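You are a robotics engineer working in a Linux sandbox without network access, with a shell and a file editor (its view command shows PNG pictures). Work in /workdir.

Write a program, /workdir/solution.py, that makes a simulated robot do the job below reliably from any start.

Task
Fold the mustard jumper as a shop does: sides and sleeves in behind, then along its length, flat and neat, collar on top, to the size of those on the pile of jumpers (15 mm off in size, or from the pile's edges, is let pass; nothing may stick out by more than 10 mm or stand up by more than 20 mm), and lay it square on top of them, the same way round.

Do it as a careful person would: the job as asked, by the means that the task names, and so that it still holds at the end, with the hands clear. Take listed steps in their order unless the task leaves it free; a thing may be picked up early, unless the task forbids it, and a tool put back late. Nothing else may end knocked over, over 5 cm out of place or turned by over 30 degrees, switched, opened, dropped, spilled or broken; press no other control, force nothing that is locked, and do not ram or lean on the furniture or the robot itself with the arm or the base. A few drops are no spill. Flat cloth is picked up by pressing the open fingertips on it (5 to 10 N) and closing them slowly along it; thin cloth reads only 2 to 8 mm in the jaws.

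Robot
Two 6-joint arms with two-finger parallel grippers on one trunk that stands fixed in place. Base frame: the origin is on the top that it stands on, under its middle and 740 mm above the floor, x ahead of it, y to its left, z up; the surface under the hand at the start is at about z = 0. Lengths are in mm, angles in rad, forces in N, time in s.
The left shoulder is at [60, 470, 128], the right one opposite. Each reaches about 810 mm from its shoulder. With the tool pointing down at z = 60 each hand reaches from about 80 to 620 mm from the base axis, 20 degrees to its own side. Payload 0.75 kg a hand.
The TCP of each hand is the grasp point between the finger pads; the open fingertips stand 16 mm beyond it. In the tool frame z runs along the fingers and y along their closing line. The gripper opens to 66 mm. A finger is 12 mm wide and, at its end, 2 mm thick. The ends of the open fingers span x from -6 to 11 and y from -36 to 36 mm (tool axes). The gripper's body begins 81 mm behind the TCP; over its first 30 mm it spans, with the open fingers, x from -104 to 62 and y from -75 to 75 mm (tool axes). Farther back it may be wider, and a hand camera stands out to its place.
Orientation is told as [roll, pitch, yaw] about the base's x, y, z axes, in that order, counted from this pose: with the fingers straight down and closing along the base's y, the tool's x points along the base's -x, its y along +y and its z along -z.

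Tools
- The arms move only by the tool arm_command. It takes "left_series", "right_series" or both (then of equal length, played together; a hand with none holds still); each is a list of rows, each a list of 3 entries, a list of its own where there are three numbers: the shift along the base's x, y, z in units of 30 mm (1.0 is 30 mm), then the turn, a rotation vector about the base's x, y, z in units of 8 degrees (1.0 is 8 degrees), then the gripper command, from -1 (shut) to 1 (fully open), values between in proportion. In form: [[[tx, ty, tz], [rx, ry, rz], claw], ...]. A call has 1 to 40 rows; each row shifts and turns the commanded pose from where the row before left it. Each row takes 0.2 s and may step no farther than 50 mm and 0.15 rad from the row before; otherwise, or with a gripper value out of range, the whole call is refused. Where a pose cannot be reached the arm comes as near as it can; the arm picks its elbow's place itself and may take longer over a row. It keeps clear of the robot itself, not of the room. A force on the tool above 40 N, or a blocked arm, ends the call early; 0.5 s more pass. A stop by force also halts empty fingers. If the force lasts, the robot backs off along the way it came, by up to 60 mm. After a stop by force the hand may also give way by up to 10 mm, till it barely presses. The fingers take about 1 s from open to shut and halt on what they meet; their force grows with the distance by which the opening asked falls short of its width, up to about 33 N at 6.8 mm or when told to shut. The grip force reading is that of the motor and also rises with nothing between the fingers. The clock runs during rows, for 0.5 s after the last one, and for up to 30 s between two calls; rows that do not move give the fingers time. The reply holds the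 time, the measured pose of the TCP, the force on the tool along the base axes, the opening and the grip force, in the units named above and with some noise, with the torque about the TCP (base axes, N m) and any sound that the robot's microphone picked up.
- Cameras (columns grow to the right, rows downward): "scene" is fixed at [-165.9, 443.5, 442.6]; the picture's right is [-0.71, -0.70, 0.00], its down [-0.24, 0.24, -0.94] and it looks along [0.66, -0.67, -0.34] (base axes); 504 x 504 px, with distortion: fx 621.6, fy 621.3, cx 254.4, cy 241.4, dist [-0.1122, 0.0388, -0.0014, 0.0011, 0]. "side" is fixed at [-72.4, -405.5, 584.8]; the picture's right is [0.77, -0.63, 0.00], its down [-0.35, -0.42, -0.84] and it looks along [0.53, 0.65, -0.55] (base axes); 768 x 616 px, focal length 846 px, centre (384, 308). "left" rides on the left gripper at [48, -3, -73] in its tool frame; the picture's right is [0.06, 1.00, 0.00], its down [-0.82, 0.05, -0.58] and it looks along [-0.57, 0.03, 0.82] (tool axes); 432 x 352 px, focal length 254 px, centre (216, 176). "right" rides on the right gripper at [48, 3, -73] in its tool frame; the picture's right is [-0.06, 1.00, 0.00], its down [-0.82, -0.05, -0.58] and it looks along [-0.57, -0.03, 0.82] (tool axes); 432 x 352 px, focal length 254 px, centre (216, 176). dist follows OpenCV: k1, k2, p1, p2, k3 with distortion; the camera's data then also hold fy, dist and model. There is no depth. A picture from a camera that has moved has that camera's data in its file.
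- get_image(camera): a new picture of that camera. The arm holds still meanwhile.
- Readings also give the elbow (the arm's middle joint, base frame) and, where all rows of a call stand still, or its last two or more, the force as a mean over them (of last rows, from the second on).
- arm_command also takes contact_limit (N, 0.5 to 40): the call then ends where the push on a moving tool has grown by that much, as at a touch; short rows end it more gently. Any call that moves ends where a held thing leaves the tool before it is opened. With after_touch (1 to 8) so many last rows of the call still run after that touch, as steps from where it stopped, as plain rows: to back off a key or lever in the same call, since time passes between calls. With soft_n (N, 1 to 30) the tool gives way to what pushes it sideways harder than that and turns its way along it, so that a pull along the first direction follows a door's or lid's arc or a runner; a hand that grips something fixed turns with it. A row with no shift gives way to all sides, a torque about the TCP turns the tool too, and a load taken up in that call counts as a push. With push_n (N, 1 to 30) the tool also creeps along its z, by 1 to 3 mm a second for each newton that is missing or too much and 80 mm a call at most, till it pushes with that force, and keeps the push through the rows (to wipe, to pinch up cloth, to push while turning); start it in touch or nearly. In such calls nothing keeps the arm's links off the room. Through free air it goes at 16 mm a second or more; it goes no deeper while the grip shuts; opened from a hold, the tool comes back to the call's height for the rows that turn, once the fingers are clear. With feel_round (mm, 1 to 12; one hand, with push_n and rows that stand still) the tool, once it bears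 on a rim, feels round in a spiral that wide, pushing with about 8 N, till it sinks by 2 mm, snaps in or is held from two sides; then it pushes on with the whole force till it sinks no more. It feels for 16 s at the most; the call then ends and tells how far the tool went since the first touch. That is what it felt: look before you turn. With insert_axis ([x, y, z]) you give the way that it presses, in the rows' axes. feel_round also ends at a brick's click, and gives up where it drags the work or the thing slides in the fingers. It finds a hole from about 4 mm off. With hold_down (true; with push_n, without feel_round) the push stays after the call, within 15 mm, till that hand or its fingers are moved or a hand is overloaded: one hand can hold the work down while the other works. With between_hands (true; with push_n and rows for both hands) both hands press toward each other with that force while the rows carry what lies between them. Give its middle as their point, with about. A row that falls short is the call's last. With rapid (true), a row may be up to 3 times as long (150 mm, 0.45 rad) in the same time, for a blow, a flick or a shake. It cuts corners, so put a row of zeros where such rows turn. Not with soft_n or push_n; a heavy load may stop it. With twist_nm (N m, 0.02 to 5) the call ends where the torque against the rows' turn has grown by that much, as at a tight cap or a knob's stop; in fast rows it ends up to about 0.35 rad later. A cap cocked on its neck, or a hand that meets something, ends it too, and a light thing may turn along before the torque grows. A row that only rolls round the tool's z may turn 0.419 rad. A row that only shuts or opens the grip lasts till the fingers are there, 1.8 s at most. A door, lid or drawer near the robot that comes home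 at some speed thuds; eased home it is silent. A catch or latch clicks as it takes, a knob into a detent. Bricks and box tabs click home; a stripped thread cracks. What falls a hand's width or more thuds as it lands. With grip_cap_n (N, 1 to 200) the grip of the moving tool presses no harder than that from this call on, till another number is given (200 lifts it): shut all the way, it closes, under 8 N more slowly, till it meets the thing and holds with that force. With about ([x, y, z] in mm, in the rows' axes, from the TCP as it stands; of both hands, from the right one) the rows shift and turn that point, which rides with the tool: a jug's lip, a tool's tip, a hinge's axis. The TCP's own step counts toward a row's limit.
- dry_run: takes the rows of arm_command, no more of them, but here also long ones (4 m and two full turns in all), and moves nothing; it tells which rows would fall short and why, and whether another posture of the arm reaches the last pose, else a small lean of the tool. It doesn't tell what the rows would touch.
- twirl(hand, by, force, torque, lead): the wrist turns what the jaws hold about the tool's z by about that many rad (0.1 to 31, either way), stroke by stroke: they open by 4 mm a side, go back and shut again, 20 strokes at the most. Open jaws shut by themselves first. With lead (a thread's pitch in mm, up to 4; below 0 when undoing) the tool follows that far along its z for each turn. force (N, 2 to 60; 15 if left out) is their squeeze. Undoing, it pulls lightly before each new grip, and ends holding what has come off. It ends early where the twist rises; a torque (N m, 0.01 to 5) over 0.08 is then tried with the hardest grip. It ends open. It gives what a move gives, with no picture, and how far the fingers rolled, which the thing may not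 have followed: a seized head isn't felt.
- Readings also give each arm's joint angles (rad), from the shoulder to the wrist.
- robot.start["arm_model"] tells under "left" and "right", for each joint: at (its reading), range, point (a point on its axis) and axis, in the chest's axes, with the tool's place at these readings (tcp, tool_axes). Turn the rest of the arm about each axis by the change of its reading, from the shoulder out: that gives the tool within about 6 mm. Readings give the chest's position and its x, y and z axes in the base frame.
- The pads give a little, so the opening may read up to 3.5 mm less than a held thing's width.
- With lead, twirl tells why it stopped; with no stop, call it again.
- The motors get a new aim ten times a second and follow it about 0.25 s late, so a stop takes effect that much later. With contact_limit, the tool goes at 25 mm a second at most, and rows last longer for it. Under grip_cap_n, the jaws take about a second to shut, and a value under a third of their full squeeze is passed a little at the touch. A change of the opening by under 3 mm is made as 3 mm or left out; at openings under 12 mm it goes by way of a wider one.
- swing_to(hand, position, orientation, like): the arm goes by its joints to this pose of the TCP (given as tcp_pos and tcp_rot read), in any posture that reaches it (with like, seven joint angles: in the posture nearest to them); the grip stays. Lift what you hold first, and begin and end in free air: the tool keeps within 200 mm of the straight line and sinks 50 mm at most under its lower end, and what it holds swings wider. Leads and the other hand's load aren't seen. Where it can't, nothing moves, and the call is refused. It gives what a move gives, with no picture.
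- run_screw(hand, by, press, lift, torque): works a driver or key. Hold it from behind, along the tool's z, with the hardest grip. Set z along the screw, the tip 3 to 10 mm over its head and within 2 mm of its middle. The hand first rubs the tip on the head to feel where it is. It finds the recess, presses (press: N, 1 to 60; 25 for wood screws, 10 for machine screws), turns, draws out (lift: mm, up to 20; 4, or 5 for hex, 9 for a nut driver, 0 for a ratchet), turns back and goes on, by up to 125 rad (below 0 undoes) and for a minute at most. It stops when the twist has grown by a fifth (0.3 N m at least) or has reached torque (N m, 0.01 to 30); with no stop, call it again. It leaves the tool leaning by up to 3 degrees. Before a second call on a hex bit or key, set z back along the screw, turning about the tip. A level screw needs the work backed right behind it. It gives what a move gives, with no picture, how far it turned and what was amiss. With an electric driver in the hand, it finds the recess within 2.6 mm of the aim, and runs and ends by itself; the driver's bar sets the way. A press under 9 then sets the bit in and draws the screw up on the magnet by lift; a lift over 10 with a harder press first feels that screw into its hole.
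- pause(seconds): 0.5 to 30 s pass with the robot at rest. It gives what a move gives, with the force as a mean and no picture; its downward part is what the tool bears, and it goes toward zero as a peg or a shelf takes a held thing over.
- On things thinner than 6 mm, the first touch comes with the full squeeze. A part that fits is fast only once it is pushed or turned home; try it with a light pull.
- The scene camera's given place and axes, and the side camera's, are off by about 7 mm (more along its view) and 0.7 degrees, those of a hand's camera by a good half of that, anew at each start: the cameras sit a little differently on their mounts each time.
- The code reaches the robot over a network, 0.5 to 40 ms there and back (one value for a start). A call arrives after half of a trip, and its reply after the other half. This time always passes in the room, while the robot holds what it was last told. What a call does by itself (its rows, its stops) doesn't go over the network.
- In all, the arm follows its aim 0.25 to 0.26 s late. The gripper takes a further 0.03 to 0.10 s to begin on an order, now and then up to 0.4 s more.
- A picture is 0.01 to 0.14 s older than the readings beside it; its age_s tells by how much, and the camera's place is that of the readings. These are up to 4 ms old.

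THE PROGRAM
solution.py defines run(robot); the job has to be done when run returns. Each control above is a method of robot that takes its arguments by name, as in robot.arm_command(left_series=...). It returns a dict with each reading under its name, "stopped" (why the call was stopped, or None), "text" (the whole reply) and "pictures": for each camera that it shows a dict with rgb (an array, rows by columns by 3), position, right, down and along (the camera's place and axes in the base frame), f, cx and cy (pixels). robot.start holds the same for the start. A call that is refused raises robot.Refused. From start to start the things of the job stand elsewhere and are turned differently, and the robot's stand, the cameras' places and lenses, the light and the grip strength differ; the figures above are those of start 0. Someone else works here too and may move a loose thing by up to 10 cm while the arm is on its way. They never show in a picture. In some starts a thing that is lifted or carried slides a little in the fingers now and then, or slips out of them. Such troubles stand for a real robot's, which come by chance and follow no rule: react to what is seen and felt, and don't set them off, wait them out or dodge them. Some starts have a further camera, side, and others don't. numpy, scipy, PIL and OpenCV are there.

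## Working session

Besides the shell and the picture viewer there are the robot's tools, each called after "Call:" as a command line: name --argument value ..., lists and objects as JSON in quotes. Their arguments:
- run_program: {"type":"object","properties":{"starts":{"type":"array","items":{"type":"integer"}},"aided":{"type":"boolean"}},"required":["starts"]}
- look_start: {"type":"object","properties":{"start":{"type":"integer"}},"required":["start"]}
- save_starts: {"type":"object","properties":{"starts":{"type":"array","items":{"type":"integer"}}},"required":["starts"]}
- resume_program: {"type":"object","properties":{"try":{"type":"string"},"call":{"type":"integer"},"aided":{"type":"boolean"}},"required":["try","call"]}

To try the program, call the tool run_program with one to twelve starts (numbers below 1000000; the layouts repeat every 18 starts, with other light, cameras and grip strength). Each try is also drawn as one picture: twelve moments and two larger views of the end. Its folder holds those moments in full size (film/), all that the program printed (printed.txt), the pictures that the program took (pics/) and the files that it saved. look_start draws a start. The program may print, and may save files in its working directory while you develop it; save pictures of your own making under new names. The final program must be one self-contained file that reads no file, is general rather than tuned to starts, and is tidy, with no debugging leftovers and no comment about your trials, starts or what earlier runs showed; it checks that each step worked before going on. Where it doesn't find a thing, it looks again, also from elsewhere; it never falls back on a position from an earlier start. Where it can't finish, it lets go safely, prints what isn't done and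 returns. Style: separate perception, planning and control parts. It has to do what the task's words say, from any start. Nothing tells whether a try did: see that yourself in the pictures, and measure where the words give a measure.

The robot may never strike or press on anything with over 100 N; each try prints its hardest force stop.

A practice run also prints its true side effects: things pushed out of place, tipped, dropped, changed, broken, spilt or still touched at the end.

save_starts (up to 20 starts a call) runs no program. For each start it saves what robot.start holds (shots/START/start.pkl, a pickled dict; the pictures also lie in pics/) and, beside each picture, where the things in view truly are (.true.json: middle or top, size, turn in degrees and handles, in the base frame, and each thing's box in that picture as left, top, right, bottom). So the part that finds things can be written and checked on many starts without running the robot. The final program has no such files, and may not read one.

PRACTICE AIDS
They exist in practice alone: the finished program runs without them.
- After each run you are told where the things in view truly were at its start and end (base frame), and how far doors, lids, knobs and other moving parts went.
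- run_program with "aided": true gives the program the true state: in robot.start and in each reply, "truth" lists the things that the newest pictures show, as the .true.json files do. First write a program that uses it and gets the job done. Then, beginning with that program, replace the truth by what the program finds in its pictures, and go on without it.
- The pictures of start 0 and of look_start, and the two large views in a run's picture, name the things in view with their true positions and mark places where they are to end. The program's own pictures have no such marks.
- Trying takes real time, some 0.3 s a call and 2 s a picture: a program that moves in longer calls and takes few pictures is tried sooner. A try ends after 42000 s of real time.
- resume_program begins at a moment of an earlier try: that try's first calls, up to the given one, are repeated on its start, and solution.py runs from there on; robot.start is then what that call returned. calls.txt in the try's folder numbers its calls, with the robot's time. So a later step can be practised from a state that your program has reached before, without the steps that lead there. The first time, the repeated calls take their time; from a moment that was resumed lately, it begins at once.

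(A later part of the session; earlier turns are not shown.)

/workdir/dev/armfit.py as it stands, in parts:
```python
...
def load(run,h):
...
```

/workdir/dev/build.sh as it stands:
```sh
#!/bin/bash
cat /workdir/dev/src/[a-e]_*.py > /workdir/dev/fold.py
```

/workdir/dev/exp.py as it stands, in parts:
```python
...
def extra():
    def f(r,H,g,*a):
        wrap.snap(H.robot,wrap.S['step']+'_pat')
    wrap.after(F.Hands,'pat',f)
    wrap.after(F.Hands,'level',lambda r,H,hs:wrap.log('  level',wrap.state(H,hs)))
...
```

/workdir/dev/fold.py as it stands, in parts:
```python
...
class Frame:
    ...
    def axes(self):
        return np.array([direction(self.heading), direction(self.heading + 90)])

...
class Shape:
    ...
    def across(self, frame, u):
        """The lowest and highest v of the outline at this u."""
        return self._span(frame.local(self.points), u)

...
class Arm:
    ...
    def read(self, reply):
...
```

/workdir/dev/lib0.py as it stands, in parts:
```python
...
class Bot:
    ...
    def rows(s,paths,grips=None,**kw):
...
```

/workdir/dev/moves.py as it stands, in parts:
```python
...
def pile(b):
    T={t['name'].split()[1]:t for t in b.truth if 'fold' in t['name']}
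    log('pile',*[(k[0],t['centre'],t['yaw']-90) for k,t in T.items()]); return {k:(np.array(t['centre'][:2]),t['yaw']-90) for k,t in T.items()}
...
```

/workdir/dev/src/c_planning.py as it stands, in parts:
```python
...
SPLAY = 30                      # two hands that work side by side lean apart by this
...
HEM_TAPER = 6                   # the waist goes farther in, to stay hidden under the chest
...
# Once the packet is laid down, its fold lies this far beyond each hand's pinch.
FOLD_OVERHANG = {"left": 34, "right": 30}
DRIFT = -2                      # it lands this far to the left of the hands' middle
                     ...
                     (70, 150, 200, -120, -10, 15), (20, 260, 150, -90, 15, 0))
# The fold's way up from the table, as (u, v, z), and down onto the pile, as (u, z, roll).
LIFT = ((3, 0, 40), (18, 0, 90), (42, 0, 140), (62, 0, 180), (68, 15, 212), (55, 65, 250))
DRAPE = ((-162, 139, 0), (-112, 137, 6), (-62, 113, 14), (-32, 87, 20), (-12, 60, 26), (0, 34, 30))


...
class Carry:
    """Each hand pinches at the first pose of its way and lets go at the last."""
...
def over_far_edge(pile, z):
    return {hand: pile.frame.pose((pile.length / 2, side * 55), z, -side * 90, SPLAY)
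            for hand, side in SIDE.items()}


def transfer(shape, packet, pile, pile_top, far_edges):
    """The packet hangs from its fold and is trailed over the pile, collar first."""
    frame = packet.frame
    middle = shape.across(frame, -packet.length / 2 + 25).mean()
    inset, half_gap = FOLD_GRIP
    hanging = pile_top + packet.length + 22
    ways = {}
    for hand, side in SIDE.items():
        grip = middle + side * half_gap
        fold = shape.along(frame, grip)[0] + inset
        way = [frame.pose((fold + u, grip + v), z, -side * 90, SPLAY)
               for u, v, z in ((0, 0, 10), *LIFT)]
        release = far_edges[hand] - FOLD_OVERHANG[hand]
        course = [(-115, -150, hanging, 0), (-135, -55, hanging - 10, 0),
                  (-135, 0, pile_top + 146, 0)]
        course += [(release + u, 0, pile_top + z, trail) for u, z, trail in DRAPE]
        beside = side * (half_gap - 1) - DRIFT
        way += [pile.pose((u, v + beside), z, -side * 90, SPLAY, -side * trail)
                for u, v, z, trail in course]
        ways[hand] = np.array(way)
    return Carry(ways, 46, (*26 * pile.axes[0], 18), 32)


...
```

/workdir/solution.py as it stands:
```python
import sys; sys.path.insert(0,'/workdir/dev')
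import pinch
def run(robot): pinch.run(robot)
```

Call:
resume_program --try "047_start173" --call 273 --aided true

```text
start 173: the program ran to its end; ended at 406 s after 73 calls; force stops 0; side effects: fj pile was pushed out of place; picture: runs/050_start173/film.png
truly, at the start (base frame, mm): mustard jumper middle [402.0, -8.0, 2.0], its own corners (two of the hem, then the upper outer ends) [[506.0, 344.0, 6.0], [500.0, -362.0, 6.0], [259.0, -171.0, 1.0], [262.0, 157.0, 1.0]], the middle of its top edge [219.0, -6.0, 2.0], 100% lying open
truly, at the end (base frame, mm): mustard jumper middle [379.0, 166.0, 92.0], its own corners (two of the hem, then the upper outer ends) [[434.0, 169.0, 90.0], [392.0, 142.0, 84.0], [333.0, 210.0, 92.0], [334.0, 152.0, 88.0]], the middle of its top edge [289.0, 195.0, 86.0], 23% lying open; folded blue jumper middle [354.0, 174.0, 64.0], turned 68.0 degrees; folded red jumper middle [351.0, 177.0, 38.0], turned 69.0 degrees; folded green jumper middle [355.0, 170.0, 13.0], turned 66.0 degrees
```

Call:
resume_program --try "047_start173" --call 273 --aided true

```text
start 173: the program ran to its end; ended at 403 s after 68 calls; force stops 0; side effects: fj pile was pushed out of place; picture: runs/051_start173/film.png
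truly, at the start (base frame, mm): mustard jumper middle [402.0, -8.0, 2.0], its own corners (two of the hem, then the upper outer ends) [[506.0, 344.0, 6.0], [500.0, -362.0, 6.0], [259.0, -171.0, 1.0], [262.0, 157.0, 1.0]], the middle of its top edge [219.0, -6.0, 2.0], 100% lying open
truly, at the end (base frame, mm): mustard jumper middle [374.0, 166.0, 92.0], its own corners (two of the hem, then the upper outer ends) [[429.0, 168.0, 92.0], [392.0, 142.0, 83.0], [329.0, 218.0, 82.0], [321.0, 151.0, 89.0]], the middle of its top edge [279.0, 202.0, 84.0], 23% lying open; folded blue jumper middle [353.0, 174.0, 64.0], turned 68.0 degrees; folded red jumper middle [351.0, 177.0, 38.0], turned 69.0 degrees; folded green jumper middle [355.0, 170.0, 13.0], turned 66.0 degrees
```

Call:
resume_program --try "047_start173" --call 273 --aided true

```text
start 173: the program ran to its end; ended at 398 s after 68 calls; force stops 0; side effects: fj pile was pushed out of place; picture: runs/052_start173/film.png
truly, at the start (base frame, mm): mustard jumper middle [402.0, -8.0, 2.0], its own corners (two of the hem, then the upper outer ends) [[506.0, 344.0, 6.0], [500.0, -362.0, 6.0], [259.0, -171.0, 1.0], [262.0, 157.0, 1.0]], the middle of its top edge [219.0, -6.0, 2.0], 100% lying open
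truly, at the end (base frame, mm): mustard jumper middle [389.0, 159.0, 92.0], its own corners (two of the hem, then the upper outer ends) [[444.0, 164.0, 88.0], [408.0, 129.0, 84.0], [348.0, 198.0, 91.0], [347.0, 138.0, 90.0]], the middle of its top edge [298.0, 191.0, 90.0], 22% lying open; folded blue jumper middle [353.0, 174.0, 64.0], turned 68.0 degrees; folded red jumper middle [351.0, 177.0, 38.0], turned 69.0 degrees; folded green jumper middle [355.0, 170.0, 13.0], turned 66.0 degrees
```

```bash
cd /workdir/dev; for r in 050 051 052; do grep -h -E "VARIANT|MEASURE|SETBACK|press|hold" ../runs/${r}_*/log.txt | sed '5,6d' | cut -c1-160; done; A=.85 python sheet.py 050,051,052 'p0_right,p1_left,p1_right,w_side,w_scene,m_v' 6 1980
```

```text
  press |l [217, -90, 10] e[-1, -3, 17] F14 g46.5 |r [199, -193, 12] e[0, 1, 12] F13 g45.8
  hold |l [221, -91, 9] e[3, -4, 16] F14 g12.6
  hold |r [202, -191, 12] e[2, 3, 12] F12 g14.0
  hold |l [412, 198, 117] e[-5, 0, 2] F-1 g10.5 |r [377, 98, 111] e[-5, 0, -4] F-0 g10.8
  MEASURE v [-88, 88] [-86, 86] [-83, 85] [-81, 82] [-82, 84] along [-95, 88] [-84, 93] [-77, 92]  T:M neck[289, 195, 86] c[379, 166, 92] top119 b(354,174,-22) 
VARIANT roll=20
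  press |l [221, -89, 12] e[2, -2, 13] F10 g46.5 |r [201, -192, 14] e[1, 2, 11] F9 g45.8
  hold |l [221, -89, 12] e[2, -2, 13] F11 g10.1
  hold |r [203, -191, 15] e[3, 3, 12] F12 g11.2
  hold |l [414, 198, 116] e[-3, 0, 1] F-2 g9.1 |r [378, 97, 118] e[-3, -1, 3] F1 g9.1
  MEASURE v [-103, 89] [-99, 88] [-93, 85] [-86, 82] [-82, 83] along [-89, 81] [-78, 85] [-84, 85]  T:M neck[279, 202, 84] c[374, 166, 92] top119 b(353,174,-22)
VARIANT roll=0
  press |l [226, -87, 10] e[1, 0, 11] F18 g61.6 |r [208, -194, 13] e[1, 0, 10] F18 g61.6
  hold |l [228, -89, 8] e[2, -2, 10] F10 g13.6
  hold |r [207, -192, 12] e[0, 3, 9] F13 g15.0
  hold |l [414, 200, 115] e[-3, 2, 0] F-0 g11.9 |r [380, 98, 117] e[-1, -1, 1] F0 g12.9
  MEASURE v [-88, 77] [-86, 84] [-83, 84] [-82, 83] [-83, 84] along [-78, 103] [-68, 103] [-78, 101]  T:M neck[298, 191, 90] c[389, 159, 92] top118 b(353,174,-2
VARIANT roll=15,opening=62,FOLD_GRIP=(20,54)
```

View /tmp/s.png

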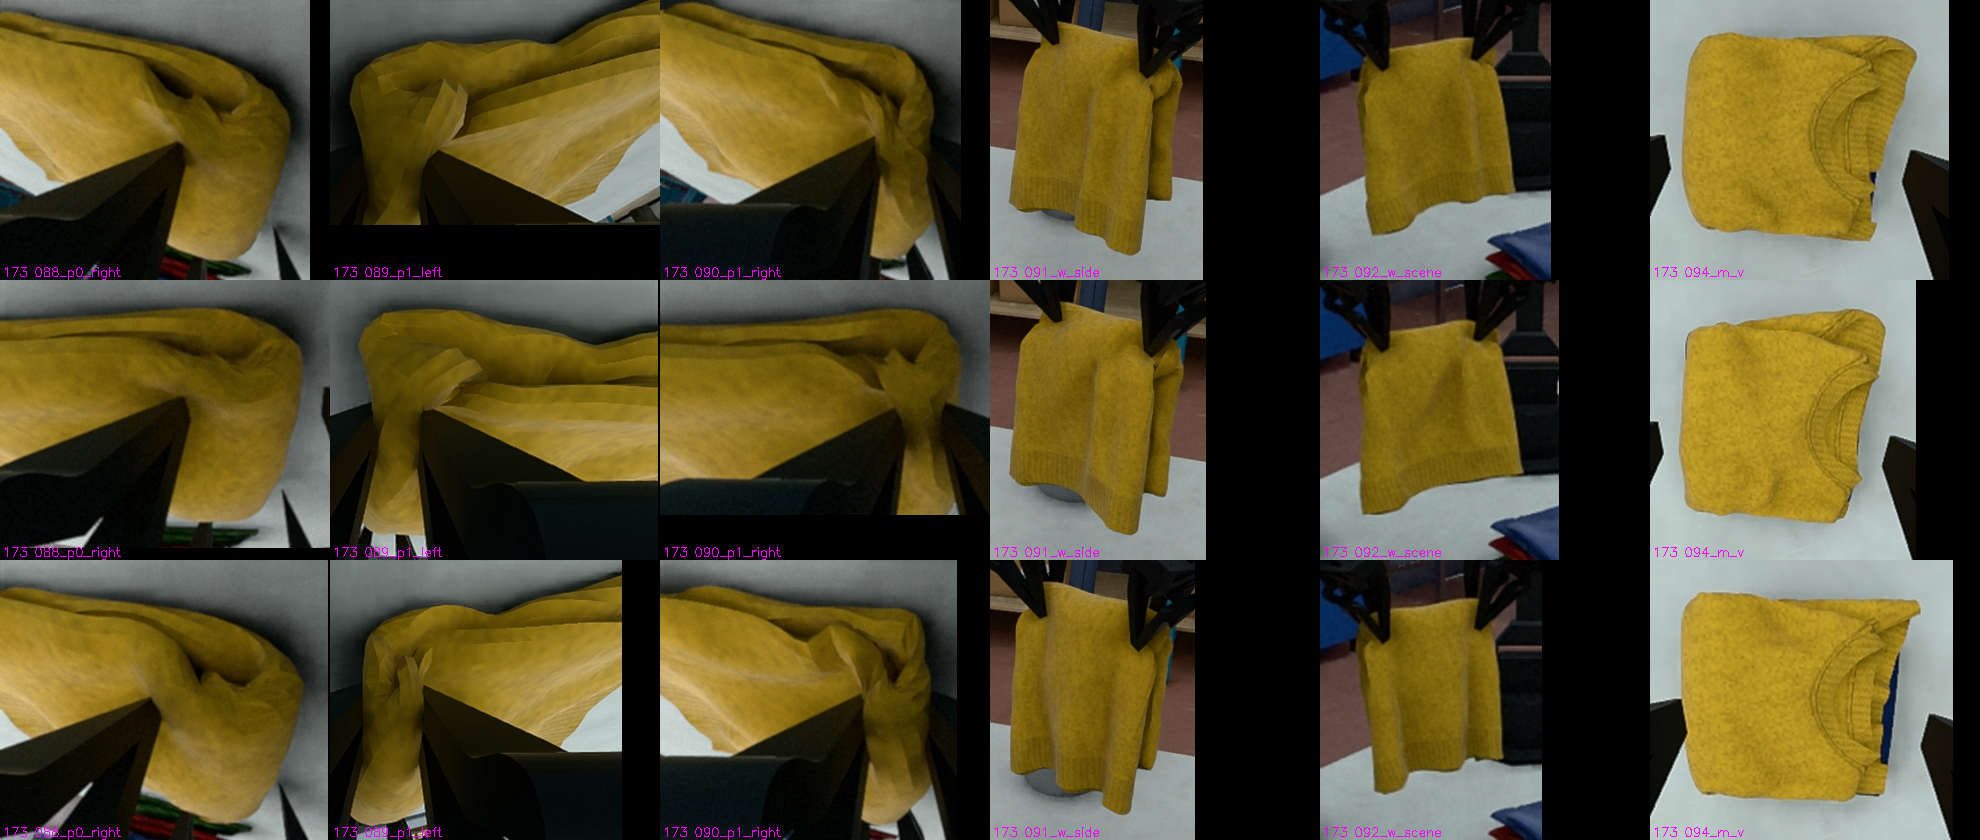

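```bash
cd /workdir/dev; cp fold_safe.txt ../solution.py; python - <<'E'
import glob,re,pickle,numpy as np,fold as F
np.set_printoptions(linewidth=220,suppress=True,precision=1)
num=lambda s:np.array(re.findall(r'-?\d+\.?\d*',s),float); rows=[]
for r in('038','048'):
  for run in sorted(glob.glob(f'../runs/{r}_start*')):
    P={p.split()[0]:p for p in open(run+'/log.txt').read().split('== ')[1:]}
    J,_=pickle.load(open(run+'/ck_side2.pk','rb')); s=num(re.findall(r'across(.*?)along',P['side2'])[-1]).reshape(-1,2); s1=num(re.findall(r'across(.*?)along',P['side1'])[-1]).reshape(-1,2); s2=num(re.findall(r'across(.*?)along',P['side1']+P['side2'])[-2]).reshape(-1,2)
    t=num(re.findall(r'top \(.*?\) (\S+) h',P['lay'])[-1]); f=-J.open_sides[0]; k=int(f>0)
    rows.append([int(r),int(run.split('start')[-1]),f,J.pile_top,J.size[1],t[1],*(f*s1[[1,3,5],k]),*(f*s2[[1,3,5],k]),*(f*s[[1,3,5],k]),*(-f*s[[1,3,5],1-k]),s[3,1]-s[3,0]])
R=np.array(rows); print('run start first top size size@load | first after 1 | first before 2 | first after 2 | second | w200'); print(R[12:].round().astype(int))
for Q in(R[:12],R[12:]): print(Q.mean(0)[3:]); print(Q.std(0)[3:]); print(np.corrcoef(Q[:,3:].T)[-1])
E
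```

```text
run start first top size size@load | first after 1 | first before 2 | first after 2 | second | w200
[[ 48 162   1  71 166 165  82  79  71  80  77  73  80  80  74  79  78  75 158]
 [ 48 163   1  69 166 167  74  67  62  72  70  67  88  83  78  89  83  71 166]
 [ 48 164   1  71 164 165  76  73  71  77  72  73  81  79  77  81  82  73 161]
 [ 48 165   1  73 165 164  69  70  65  67  68  68  86  78  72  82  77  76 155]
 [ 48 166  -1  69 165 165  82  80  68  85  78  68  82  80  70  81  80  73 160]
 [ 48 167   1  72 165 164  77  76  72  70  72  76  73  73  72  71  74  72 147]
 [ 48 168   1  75 165 164  76  75  70  79  77  74  81  80  74  80  78  76 158]
 [ 48 169   1  71 165 166  73  72  68  78  74  71  80  77  75  81  77  70 154]
 [ 48 170   1  71 165 165  79  74  66  85  74  71  80  76  73  78  75  66 151]
 [ 48 171  -1  70 166 167  76  76  71  72  71  71  84  80  72  87  80  77 160]
 [ 48 172   1  70 166 167  75  72  66  79  71  65  80  78  77  81  78  71 156]
 [ 48 173   1  74 165 164  75  71  64  74  71  69  88  83  75  86  82  71 165]]
[ 71.4 165.6 165.3  76.6  73.6  67.6  77.3  73.2  70.7  85.9  82.9  78.2  85.7  82.5  73.1 165.4]
[1.2 0.8 0.6 3.5 2.7 3.1 5.8 3.2 3.9 2.9 1.7 1.6 1.6 1.5 3.1 3.1]
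[ 0.4  0.1 -0.1 -0.2  0.1  0.3  0.1  0.3  0.3  0.6  1.   0.7  0.8  1.   0.2  1. ]
[ 71.4 165.3 165.2  76.2  73.8  67.8  76.5  72.9  70.5  81.9  78.9  74.1  81.3  78.7  72.6 157.6]
[1.8 0.8 1.2 3.5 3.6 3.1 5.4 3.  3.1 4.  2.7 2.3 4.5 2.7 3.  5.2]
[-0.1  0.2  0.3 -0.  -0.3 -0.4 -0.  -0.1 -0.4  0.8  1.   0.4  0.9  1.   0.2  1. ]
```

```bash
cd /workdir/dev; python - <<'E'
p='src/c_planning.py'; s=open(p).read()
def rep(a,b):
    global s
    assert a in s,a; s=s.replace(a,b)
rep("SPREAD = 4 ","SPREAD = 3 ")
rep("""FOLD_GRIP = (13, 54)            # the packet is pinched this far from its fold and its middle
""","""# The packet is pinched this far from its fold and its middle. The bite is deep, with the outer
# finger rolled down to the table, so that it holds the inner layers too while the packet hangs.
FOLD_GRIP = (19, 54)
""")
rep('{"left": 34, "right": 30}','{"left": 48, "right": 44}')
rep("""# The fold's way up from the table, as (u, v, z), and down onto the pile, as (u, z, roll).
LIFT = ((3, 0, 40), (18, 0, 90), (42, 0, 140), (62, 0, 180), (68, 15, 212), (55, 65, 250))
DRAPE = ((-162, 139, 0), (-112, 137, 6), (-62, 113, 14), (-32, 87, 20), (-12, 60, 26), (0, 34, 30))
""","""# The fold's way up from the table, as (u, v, z, roll), and down onto the pile, as (u, z, roll).
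LIFT = ((0, 0, 8, 16), (3, 0, 40, 11), (18, 0, 90, 5), (42, 0, 140, 0), (56, 0, 180, 0),
        (62, 15, 212, 0), (50, 65, 250, 0))
DRAPE = ((-148, 126, 0), (-98, 124, 6), (-55, 104, 14), (-30, 82, 20), (-11, 58, 26), (0, 34, 30))
""")
rep("""z, -side * 90, SPLAY)
               for u, v, z in ((0, 0, 10), *LIFT)]""","""z, -side * 90, SPLAY, side * roll)
               for u, v, z, roll in LIFT]""")
rep("pile_top + 146","pile_top + 133")
rep("packet.length + 22","packet.length + 15")
rep("Carry(ways, 46, (*26 * pile.axes[0], 18), 32)","Carry(ways, 60, (*28 * pile.axes[0], 20), 35)")
open(p,'w').write(s)
E
./build.sh; awk 'length>100' fold.py; for n in 3 2; do OMP_NUM_THREADS=1 python mock.py $n | tail -5; done; cat > ../solution.py <<'E'
import sys; sys.path.insert(0,'/workdir/dev')
import wrap, exp, fold
def run(robot):
    exp.extra(); wrap.run(robot)
E
```

```text
     length pole 22 right [112. -32. 145.]
     turn pole 12 right [150. -17.  18.]
     lay clash 2 [417. 190. 110.] [376.  92. 111.]
     lay pole 1 right [167.  66. 303.]
     return pile 12 left [455. 411.  14.]
     length clash 1 [126.  85.  38.] [132. -26.  39.]
     length pole 21 right [114. -32. 145.]
     turn pole 11 right [150. -18.  18.]
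     lay clash 2 [237. 232. 206.] [213. 128. 208.]
     return pile 11 left [272.  89.  14.]Traceback (most recent call last):
  File "<stdin>", line 5, in <module>
  File "<stdin>", line 4, in rep
AssertionError: SPREAD = 4 
```

Call:
run_program --starts '[162,163,164,165,166,167,168,169,170,171,172,173]' --aided true

```text
start 162: the program ran to its end; ended at 405 s after 343 calls; force stops 0; side effects: none; picture: runs/053_start162/film.png
truly, at the start (base frame, mm): mustard jumper middle [367.0, 0.0, 2.0], its own corners (two of the hem, then the upper outer ends) [[468.0, 353.0, 6.0], [468.0, -353.0, 6.0], [225.0, -164.0, 1.0], [225.0, 164.0, 1.0]], the middle of its top edge [184.0, 0.0, 2.0], 100% lying open
truly, at the end (base frame, mm): mustard jumper middle [427.0, 559.0, 93.0], its own corners (two of the hem, then the upper outer ends) [[477.0, 594.0, 98.0], [469.0, 530.0, 97.0], [367.0, 583.0, 86.0], [371.0, 533.0, 87.0]], the middle of its top edge [320.0, 562.0, 82.0], 22% lying open; folded blue jumper middle [405.0, 559.0, 64.0], turned 89.0 degrees; folded red jumper middle [400.0, 558.0, 38.0], turned 90.0 degrees; folded green jumper middle [403.0, 556.0, 13.0], turned 87.0 degrees

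start 163: the program ran to its end; ended at 416 s after 357 calls; force stops 0; side effects: none; picture: runs/053_start163/film.png
truly, at the start (base frame, mm): mustard jumper middle [367.0, 0.0, 2.0], its own corners (two of the hem, then the upper outer ends) [[468.0, 353.0, 6.0], [468.0, -353.0, 6.0], [225.0, -164.0, 1.0], [225.0, 164.0, 1.0]], the middle of its top edge [184.0, 0.0, 2.0], 100% lying open
truly, at the end (base frame, mm): mustard jumper middle [427.0, 550.0, 92.0], its own corners (two of the hem, then the upper outer ends) [[475.0, 594.0, 89.0], [489.0, 518.0, 85.0], [372.0, 578.0, 86.0], [372.0, 524.0, 83.0]], the middle of its top edge [319.0, 528.0, 78.0], 22% lying open; folded blue jumper middle [393.0, 544.0, 64.0], turned 107.0 degrees; folded red jumper middle [390.0, 532.0, 38.0], turned 108.0 degrees; folded green jumper middle [396.0, 530.0, 13.0], turned 105.0 degrees

start 164: the program ran to its end; ended at 415 s after 347 calls; force stops 0; side effects: none; picture: runs/053_start164/film.png
truly, at the start (base frame, mm): mustard jumper middle [277.0, -64.0, 2.0], its own corners (two of the hem, then the upper outer ends) [[372.0, 291.0, 6.0], [384.0, -415.0, 6.0], [138.0, -231.0, 1.0], [133.0, 98.0, 1.0]], the middle of its top edge [94.0, -67.0, 2.0], 100% lying open
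truly, at the end (base frame, mm): mustard jumper middle [301.0, 584.0, 92.0], its own corners (two of the hem, then the upper outer ends) [[325.0, 652.0, 93.0], [369.0, 580.0, 87.0], [243.0, 565.0, 96.0], [245.0, 535.0, 85.0]], the middle of its top edge [205.0, 526.0, 77.0], 21% lying open; folded blue jumper middle [284.0, 572.0, 64.0], turned 122.0 degrees; folded red jumper middle [278.0, 562.0, 38.0], turned 123.0 degrees; folded green jumper middle [287.0, 562.0, 13.0], turned 120.0 degrees

start 165: the program ran to its end; ended at 457 s after 376 calls; force stops 0; side effects: none; picture: runs/053_start165/film.png
truly, at the start (base frame, mm): mustard jumper middle [367.0, 0.0, 2.0], its own corners (two of the hem, then the upper outer ends) [[468.0, 353.0, 6.0], [468.0, -353.0, 6.0], [225.0, -164.0, 1.0], [225.0, 164.0, 1.0]], the middle of its top edge [184.0, 0.0, 2.0], 100% lying open; folded blue jumper middle [468.0, 532.0, 64.0], turned 91.0 degrees
truly, at the end (base frame, mm): mustard jumper middle [486.0, 528.0, 92.0], its own corners (two of the hem, then the upper outer ends) [[539.0, 557.0, 91.0], [528.0, 495.0, 88.0], [415.0, 549.0, 82.0], [401.0, 472.0, 90.0]], the middle of its top edge [379.0, 525.0, 78.0], 23% lying open; folded blue jumper middle [467.0, 530.0, 64.0], turned 90.0 degrees; folded red jumper middle [464.0, 530.0, 38.0], turned 90.0 degrees; folded green jumper middle [466.0, 528.0, 13.0], turned 86.0 degrees

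start 166: the program ran to its end; ended at 468 s after 403 calls; force stops 0; side effects: none; picture: runs/053_start166/film.png
truly, at the start (base frame, mm): mustard jumper middle [383.0, -10.0, 2.0], its own corners (two of the hem, then the upper outer ends) [[527.0, 328.0, 6.0], [439.0, -373.0, 6.0], [222.0, -155.0, 1.0], [263.0, 171.0, 1.0]], the middle of its top edge [201.0, 13.0, 2.0], 100% lying open; folded blue jumper middle [428.0, 580.0, 64.0], turned 63.0 degrees; folded red jumper middle [427.0, 583.0, 38.0], turned 64.0 degrees; folded green jumper middle [429.0, 575.0, 13.0], turned 61.0 degrees
truly, at the end (base frame, mm): mustard jumper middle [438.0, 565.0, 91.0], its own corners (two of the hem, then the upper outer ends) [[497.0, 584.0, 83.0], [462.0, 506.0, 86.0], [387.0, 625.0, 93.0], [340.0, 575.0, 83.0]], the middle of its top edge [344.0, 619.0, 67.0], 22% lying open; folded blue jumper middle [430.0, 574.0, 64.0], turned 65.0 degrees; folded red jumper middle [427.0, 576.0, 38.0], turned 66.0 degrees; folded green jumper middle [432.0, 573.0, 13.0], turned 62.0 degrees

start 167: the program ran to its end; ended at 418 s after 356 calls; force stops 0; side effects: none; picture: runs/053_start167/film.png
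truly, at the start (base frame, mm): mustard jumper middle [417.0, -144.0, 2.0], its own corners (two of the hem, then the upper outer ends) [[506.0, 213.0, 6.0], [530.0, -493.0, 6.0], [281.0, -313.0, 1.0], [270.0, 15.0, 1.0]], the middle of its top edge [234.0, -150.0, 2.0], 100% lying open; folded blue jumper middle [425.0, 427.0, 64.0], turned 100.0 degrees; folded red jumper middle [422.0, 413.0, 38.0], turned 101.0 degrees; folded green jumper middle [429.0, 411.0, 13.0], turned 98.0 degrees
truly, at the end (base frame, mm): mustard jumper middle [449.0, 434.0, 93.0], its own corners (two of the hem, then the upper outer ends) [[494.0, 486.0, 91.0], [488.0, 392.0, 83.0], [399.0, 452.0, 88.0], [404.0, 418.0, 91.0]], the middle of its top edge [346.0, 421.0, 88.0], 22% lying open; folded blue jumper middle [426.0, 432.0, 64.0], turned 93.0 degrees; folded red jumper middle [423.0, 426.0, 38.0], turned 94.0 degrees; folded green jumper middle [429.0, 427.0, 13.0], turned 92.0 degrees

start 168: the program ran to its end; ended at 482 s after 410 calls; force stops 0; side effects: none; picture: runs/053_start168/film.png
truly, at the start (base frame, mm): mustard jumper middle [367.0, -50.0, 2.0], its own corners (two of the hem, then the upper outer ends) [[468.0, 303.0, 6.0], [468.0, -403.0, 6.0], [225.0, -214.0, 1.0], [225.0, 114.0, 1.0]], the middle of its top edge [184.0, -50.0, 2.0], 100% lying open; folded blue jumper middle [336.0, 478.0, 64.0], turned 111.0 degrees; folded red jumper middle [333.0, 465.0, 38.0], turned 112.0 degrees; folded green jumper middle [340.0, 462.0, 13.0], turned 110.0 degrees
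truly, at the end (base frame, mm): mustard jumper middle [360.0, 490.0, 92.0], its own corners (two of the hem, then the upper outer ends) [[395.0, 543.0, 91.0], [394.0, 482.0, 83.0], [284.0, 487.0, 82.0], [323.0, 424.0, 82.0]], the middle of its top edge [256.0, 457.0, 80.0], 24% lying open; folded blue jumper middle [339.0, 481.0, 64.0], turned 111.0 degrees; folded red jumper middle [336.0, 468.0, 38.0], turned 112.0 degrees; folded green jumper middle [343.0, 467.0, 13.0], turned 108.0 degrees

start 169: the program ran to its end; ended at 447 s after 373 calls; force stops 0; side effects: none; picture: runs/053_start169/film.png
truly, at the start (base frame, mm): mustard jumper middle [406.0, -65.0, 2.0], its own corners (two of the hem, then the upper outer ends) [[511.0, 287.0, 6.0], [503.0, -419.0, 6.0], [263.0, -228.0, 1.0], [266.0, 101.0, 1.0]], the middle of its top edge [223.0, -63.0, 2.0], 100% lying open
truly, at the end (base frame, mm): mustard jumper middle [474.0, 562.0, 93.0], its own corners (two of the hem, then the upper outer ends) [[507.0, 617.0, 88.0], [524.0, 525.0, 84.0], [406.0, 573.0, 93.0], [426.0, 533.0, 90.0]], the middle of its top edge [369.0, 550.0, 84.0], 21% lying open; folded blue jumper middle [446.0, 561.0, 64.0], turned 99.0 degrees; folded green jumper middle [450.0, 549.0, 13.0], turned 98.0 degrees

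start 170: the program ran to its end; ended at 422 s after 353 calls; force stops 0; side effects: none; picture: runs/053_start170/film.png
truly, at the start (base frame, mm): mustard jumper middle [305.0, -62.0, 2.0], its own corners (two of the hem, then the upper outer ends) [[368.0, 300.0, 6.0], [443.0, -403.0, 6.0], [182.0, -241.0, 1.0], [147.0, 86.0, 1.0]], the middle of its top edge [123.0, -82.0, 2.0], 100% lying open; folded blue jumper middle [333.0, 529.0, 64.0], turned 81.0 degrees; folded red jumper middle [325.0, 530.0, 38.0], turned 82.0 degrees; folded green jumper middle [331.0, 524.0, 13.0], turned 79.0 degrees
truly, at the end (base frame, mm): mustard jumper middle [353.0, 528.0, 93.0], its own corners (two of the hem, then the upper outer ends) [[412.0, 553.0, 98.0], [402.0, 477.0, 85.0], [281.0, 556.0, 87.0], [283.0, 505.0, 89.0]], the middle of its top edge [247.0, 542.0, 77.0], 22% lying open; folded blue jumper middle [336.0, 529.0, 64.0], turned 86.0 degrees; folded red jumper middle [329.0, 529.0, 38.0], turned 86.0 degrees; folded green jumper middle [334.0, 525.0, 13.0], turned 83.0 degrees

start 171: the program ran to its end; ended at 455 s after 385 calls; force stops 0; side effects: none; picture: runs/053_start171/film.png
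truly, at the start (base frame, mm): mustard jumper middle [317.0, 0.0, 2.0], its own corners (two of the hem, then the upper outer ends) [[418.0, 353.0, 6.0], [418.0, -353.0, 6.0], [175.0, -164.0, 1.0], [175.0, 164.0, 1.0]], the middle of its top edge [134.0, 0.0, 2.0], 100% lying open
truly, at the end (base frame, mm): mustard jumper middle [323.0, 560.0, 93.0], its own corners (two of the hem, then the upper outer ends) [[375.0, 609.0, 104.0], [376.0, 514.0, 85.0], [259.0, 581.0, 86.0], [257.0, 511.0, 82.0]], the middle of its top edge [212.0, 561.0, 78.0], 22% lying open; folded blue jumper middle [300.0, 555.0, 64.0], turned 98.0 degrees; folded red jumper middle [297.0, 543.0, 38.0], turned 99.0 degrees; folded green jumper middle [303.0, 546.0, 13.0], turned 96.0 degrees

start 172: the program ran to its end; ended at 470 s after 399 calls; force stops 0; side effects: none; picture: runs/053_start172/film.png
truly, at the start (base frame, mm): mustard jumper middle [377.0, -44.0, 2.0], its own corners (two of the hem, then the upper outer ends) [[494.0, 304.0, 6.0], [462.0, -402.0, 6.0], [228.0, -202.0, 1.0], [243.0, 126.0, 1.0]], the middle of its top edge [194.0, -36.0, 2.0], 100% lying open
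truly, at the end (base frame, mm): mustard jumper middle [355.0, 518.0, 91.0], its own corners (two of the hem, then the upper outer ends) [[414.0, 529.0, 97.0], [377.0, 479.0, 88.0], [296.0, 573.0, 87.0], [306.0, 506.0, 89.0]], the middle of its top edge [255.0, 544.0, 84.0], 23% lying open; folded blue jumper middle [329.0, 529.0, 64.0], turned 79.0 degrees; folded red jumper middle [322.0, 530.0, 38.0], turned 80.0 degrees; folded green jumper middle [328.0, 526.0, 13.0], turned 77.0 degrees

start 173: the program ran to its end; ended at 404 s after 341 calls; force stops 0; side effects: none; picture: runs/053_start173/film.png
truly, at the start (base frame, mm): mustard jumper middle [402.0, -8.0, 2.0], its own corners (two of the hem, then the upper outer ends) [[506.0, 344.0, 6.0], [500.0, -362.0, 6.0], [259.0, -171.0, 1.0], [262.0, 157.0, 1.0]], the middle of its top edge [219.0, -6.0, 2.0], 100% lying open
truly, at the end (base frame, mm): mustard jumper middle [455.0, 586.0, 92.0], its own corners (two of the hem, then the upper outer ends) [[495.0, 643.0, 90.0], [510.0, 565.0, 92.0], [378.0, 579.0, 91.0], [398.0, 549.0, 93.0]], the middle of its top edge [349.0, 555.0, 78.0], 21% lying open; folded blue jumper middle [429.0, 580.0, 64.0], turned 105.0 degrees; folded red jumper middle [426.0, 567.0, 38.0], turned 105.0 degrees; folded green jumper middle [431.0, 566.0, 13.0], turned 102.0 degrees
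```

```bash
cd /workdir/dev; cp fold.py ../solution.py; cp fold.py fold_053.txt; python score.py 053 1 | cut -c1-200; grep -c SETBACK ../runs/053*/log.txt | grep -v ':0'; python flare.py 053 2>/dev/null | head -2
```

```text
162 near/far/right/left median [84, 86, 86, 88] max [95, 87, 87, 89] size 171x174 top44 neck[-84, 2] z83
163 near/far/right/left median [76, 100, 86, 89] max [87, 101, 94, 92] size 177x176 top41 neck[-75, 4] z78
164 near/far/right/left median [89, 87, 78, 79] max [100, 91, 82, 82] size 176x158 top37 neck[-91, 4] z77
165 near/far/right/left median [85, 86, 94, 92] max [94, 86, 100, 100] size 172x186 top41 neck[-87, -5] z78
166 near/far/right/left median [91, 81, 91, 83] max [99, 85, 98, 90] size 172x174 top36 neck[-96, 2] z68
167 near/far/right/left median [80, 88, 85, 85] max [98, 89, 87, 92] size 168x171 top45 neck[-80, -5] z88
168 near/far/right/left median [82, 87, 93, 88] max [91, 87, 103, 94] size 169x182 top42 neck[-85, 8] z80
169 near/far/right/left median [78, 92, 93, 77] max [89, 94, 104, 79] size 170x170 top40 neck[-76, 0] z84
170 near/far/right/left median [88, 84, 86, 85] max [96, 87, 89, 89] size 173x172 top39 neck[-90, 5] z77
171 near/far/right/left median [84, 87, 83, 96] max [93, 98, 87, 100] size 172x180 top41 neck[-86, 18] z78
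172 near/far/right/left median [77, 94, 98, 88] max [86, 97, 103, 92] size 172x186 top40 neck[-74, 0] z84
173 near/far/right/left median [83, 90, 82, 80] max [91, 93, 85, 82] size 174x163 top38 neck[-83, -3] z78
../runs/053_start168/log.txt:1
53.0 mean [ 6.8 90.6 10.3  9.3 13.5 31.8 16.6 10.9 15.7 -2.   2.9] sd [6.8 7.8 1.2 1.  2.2 2.9 1.8 2.6 3.  4.6 2.4]
    {'side': 0.04, 'flare': 1.0, 'edge': 0.92, 'g0': -0.5, 'g1': -0.45, 'z': 0.06, 'inset': 0.26, 'depth': -0.08, 'F': -0.1, 'cmd': 0.07, 'pflare': -0.33, 'sflare': 0.08}
```

View /tmp/s.png

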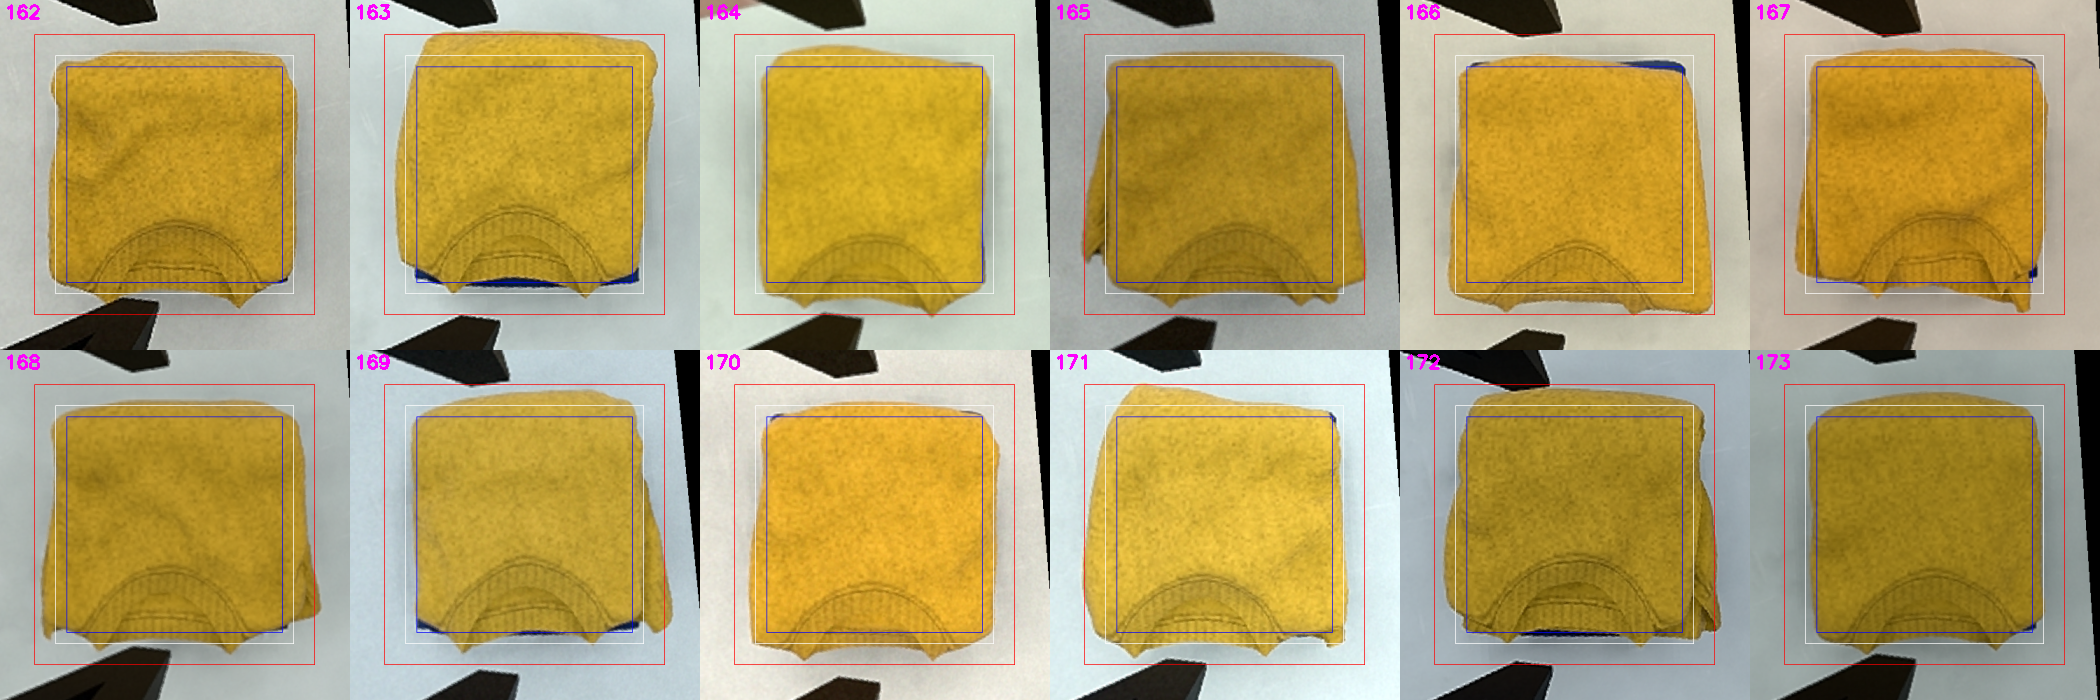

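```bash
cd /workdir/dev; grep -n "^SPREAD\|^FOLD_" src/c_planning.py; python - <<'E'
p='src/c_planning.py'; s=open(p).read()
def rep(a,b):
    global s
    assert a in s,a; s=s.replace(a,b)
rep("SPREAD = 6 ","SPREAD = 3 ")
rep("""FOLD_GRIP = (13, 54)            # the packet is pinched this far from its fold and its middle
""","""# The packet is pinched this far from its fold and its middle. The bite is deep, with the outer
# finger rolled down to the table, so that it holds the inner layers too while the packet hangs.
FOLD_GRIP = (19, 54)
""")
rep('{"left": 34, "right": 30}','{"left": 49, "right": 45}')
rep("""# The fold's way up from the table, as (u, v, z), and down onto the pile, as (u, z, roll).
LIFT = ((3, 0, 40), (18, 0, 90), (42, 0, 140), (62, 0, 180), (68, 15, 212), (55, 65, 250))
DRAPE = ((-162, 139, 0), (-112, 137, 6), (-62, 113, 14), (-32, 87, 20), (-12, 60, 26), (0, 34, 30))
""","""# The fold's way up from the table, as (u, v, z, roll), and down onto the pile, as (u, z, roll).
LIFT = ((0, 0, 8, 16), (3, 0, 40, 11), (18, 0, 90, 5), (42, 0, 140, 0), (56, 0, 180, 0),
        (62, 15, 212, 0), (50, 65, 250, 0))
DRAPE = ((-148, 126, 0), (-98, 124, 6), (-55, 104, 14), (-30, 82, 20), (-11, 58, 26), (0, 34, 30))
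""")
rep("""z, -side * 90, SPLAY)
               for u, v, z in ((0, 0, 10), *LIFT)]""","""z, -side * 90, SPLAY, side * roll)
               for u, v, z, roll in LIFT]""")
rep("pile_top + 146","pile_top + 133")
rep("packet.length + 22","packet.length + 15")
rep("Carry(ways, 46, (*26 * pile.axes[0], 18), 32)","Carry(ways, 60, (*28 * pile.axes[0], 20), 35)")
open(p,'w').write(s)
E
./build.sh; awk 'length>100' fold.py; diff fold.py fold_053.txt; grep -B6 -A6 SETBACK ../runs/053_start168/log.txt | cut -c1-170; grep -h END ../runs/053*/log.txt | cut -c1-90
```

```text
16:SPREAD = 6                      # the packet widens by this when it is turned over
17:FOLD_GRIP = (13, 54)            # the packet is pinched this far from its fold and its middle
19:FOLD_OVERHANG = {"left": 34, "right": 30}
612,615c612,613
< SPREAD = 3                      # the packet widens by this when it is turned over
< # The packet is pinched this far from its fold and its middle. The bite is deep, with the outer
< # finger rolled down to the table, so that it holds the inner layers too while the packet hangs.
< FOLD_GRIP = (19, 54)
---
> SPREAD = 6                      # the packet widens by this when it is turned over
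> FOLD_GRIP = (13, 54)            # the packet is pinched this far from its fold and its middle
617c615
< FOLD_OVERHANG = {"left": 49, "right": 45}
---
> FOLD_OVERHANG = {"left": 34, "right": 30}
623,626c621,623
< # The fold's way up from the table, as (u, v, z, roll), and down onto the pile, as (u, z, roll).
< LIFT = ((0, 0, 8, 16), (3, 0, 40, 11), (18, 0, 90, 5), (42, 0, 140, 0), (56, 0, 180, 0),
<         (62, 15, 212, 0), (50, 65, 250, 0))
< DRAPE = ((-148, 126, 0), (-98, 124, 6), (-55, 104, 14), (-30, 82, 20), (-11, 58, 26), (0, 34, 30))
---
> # The fold's way up from the table, as (u, v, z), and down onto the pile, as (u, z, roll).
> LIFT = ((3, 0, 40), (18, 0, 90), (42, 0, 140), (62, 0, 180), (68, 15, 212), (55, 65, 250))
> DRAPE = ((-162, 139, 0), (-112, 137, 6), (-62, 113, 14), (-32, 87, 20), (-12, 60, 26), (0, 34, 30))
836c833
<     hanging = pile_top + packet.length + 15
---
>     hanging = pile_top + packet.length + 22
841,842c838,839
<         way = [frame.pose((fold + u, grip + v), z, -side * 90, SPLAY, side * roll)
<                for u, v, z, roll in LIFT]
---
>         way = [frame.pose((fold + u, grip + v), z, -side * 90, SPLAY)
>                for u, v, z in ((0, 0, 10), *LIFT)]
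845c842
<                   (-135, 0, pile_top + 133, 0)]
---
>                   (-135, 0, pile_top + 146, 0)]
851c848
<     return Carry(ways, 60, (*28 * pile.axes[0], 20), 35)
---
>     return Carry(ways, 46, (*26 * pile.axes[0], 18), 32)
  hold |r [234, 142, 0] e[5, 4, 13] F8 g0.0
  hold |l [493, 63, 4] e[2, -5, 6] F11 g2.2
  press |r [230, 135, 0] e[1, 3, 7] F8 g26.0
  hold |r [233, 134, 0] e[4, 2, 7] F5 g1.2
  hold |l [493, 63, 5] e[2, -5, 6] F10 g2.2
  hold |r [218, -24, 24] e[2, 0, -8] F0 g0.9 |l [485, -16, 21] e[1, 4, -2] F0 g2.2
  SETBACK the cloth slipped out of the fingers
  hold |r [218, -24, 24] e[2, 0, -8] F0 g0.9
  hold |l [485, -16, 21] e[1, 4, -2] F0 g2.2
  align (147,-14,-4.6) miss 3.2  T:M neck[159, -17, 2] c[326, -41, 6] top34 b(335,478,21)
  press |r [234, 140, 0] e[0, 2, 8] F7 g25.7 |l [491, 51, 4] e[2, 0, 11] F8 g25.7
  hold |r [235, 140, 0] e[2, 1, 7] F4 g2.2
  hold |l [490, 47, 5] e[1, -4, 12] F13 g2.8
END [] t 405 real 8015  T:M neck[320, 562, 82] c[427, 559, 93] top121 b(405,559,-1) r(400,
END ['the jumper does not lie square on the pile'] t 416 real 9003  T:M neck[319, 528, 78]
END [] t 414 real 8626  T:M neck[205, 526, 77] c[301, 584, 92] top114 b(284,572,32) r(278,
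END [] t 457 real 8769  T:M neck[379, 525, 78] c[486, 528, 92] top118 b(467,530,0) r(464,5
END [] t 468 real 9346  T:M neck[344, 619, 67] c[438, 565, 91] top113 b(430,574,-25) r(427
END [] t 418 real 8676  T:M neck[346, 421, 88] c[449, 434, 93] top122 b(426,432,3) r(423,4
END ['the jumper does not lie square on the pile'] t 482 real 9114  T:M neck[256, 457, 80]
END [] t 447 real 8999  T:M neck[369, 550, 84] c[474, 562, 93] top118 b(446,561,9) r(444,5
END [] t 422 real 8798  T:M neck[247, 542, 77] c[353, 528, 93] top116 b(336,529,-4) r(329,
END [] t 455 real 9084  T:M neck[212, 561, 78] c[323, 560, 93] top118 b(300,555,8) r(297,5
END ['the jumper does not lie square on the pile'] t 470 real 9358  T:M neck[255, 544, 84]
END [] t 404 real 8193  T:M neck[349, 555, 78] c[455, 586, 92] top116 b(429,580,15) r(426,
```

```bash
cd /workdir/dev; ls; diff fold_053.txt fold.py; wc -l fold.py
```

```text
__pycache__
armfit.py
bite.py
build.sh
caltest.py
camerr.py
core.py
corners.py
creases.py
exp.py
flare.py
fold.py
fold_027.txt
fold_032.txt
fold_035.txt
fold_038b.txt
fold_047.txt
fold_053.txt
fold_safe.txt
kin.py
lay2.py
layers.py
layouts.pk
lean.py
lengths.py
lib0.py
look.py
mock.py
moves.py
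outline.py
piletest.py
pinch.py
queue.txt
relay.py
score.py
score2.py
score_032.png
score_035.png
sheet.py
skew.py
slabs.py
slabview.py
slabview2.py
src
stages.py
strips.py
summ.py
tips.py
trans.py
tuck.py
util.py
widths.py
widths2.py
widths3.py
wrap.py
612,613c612,615
< SPREAD = 6                      # the packet widens by this when it is turned over
< FOLD_GRIP = (13, 54)            # the packet is pinched this far from its fold and its middle
---
> SPREAD = 3                      # the packet widens by this when it is turned over
> # The packet is pinched this far from its fold and its middle. The bite is deep, with the outer
> # finger rolled down to the table, so that it holds the inner layers too while the packet hangs.
> FOLD_GRIP = (19, 54)
615c617
< FOLD_OVERHANG = {"left": 34, "right": 30}
---
> FOLD_OVERHANG = {"left": 49, "right": 45}
621,623c623,626
< # The fold's way up from the table, as (u, v, z), and down onto the pile, as (u, z, roll).
< LIFT = ((3, 0, 40), (18, 0, 90), (42, 0, 140), (62, 0, 180), (68, 15, 212), (55, 65, 250))
< DRAPE = ((-162, 139, 0), (-112, 137, 6), (-62, 113, 14), (-32, 87, 20), (-12, 60, 26), (0, 34, 30))
---
> # The fold's way up from the table, as (u, v, z, roll), and down onto the pile, as (u, z, roll).
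> LIFT = ((0, 0, 8, 16), (3, 0, 40, 11), (18, 0, 90, 5), (42, 0, 140, 0), (56, 0, 180, 0),
>         (62, 15, 212, 0), (50, 65, 250, 0))
> DRAPE = ((-148, 126, 0), (-98, 124, 6), (-55, 104, 14), (-30, 82, 20), (-11, 58, 26), (0, 34, 30))
833c836
<     hanging = pile_top + packet.length + 22
---
>     hanging = pile_top + packet.length + 15
838,839c841,842
<         way = [frame.pose((fold + u, grip + v), z, -side * 90, SPLAY)
<                for u, v, z in ((0, 0, 10), *LIFT)]
---
>         way = [frame.pose((fold + u, grip + v), z, -side * 90, SPLAY, side * roll)
>                for u, v, z, roll in LIFT]
842c845
<                   (-135, 0, pile_top + 146, 0)]
---
>                   (-135, 0, pile_top + 133, 0)]
848c851
<     return Carry(ways, 46, (*26 * pile.axes[0], 18), 32)
---
>     return Carry(ways, 60, (*28 * pile.axes[0], 20), 35)
1487 fold.py
```

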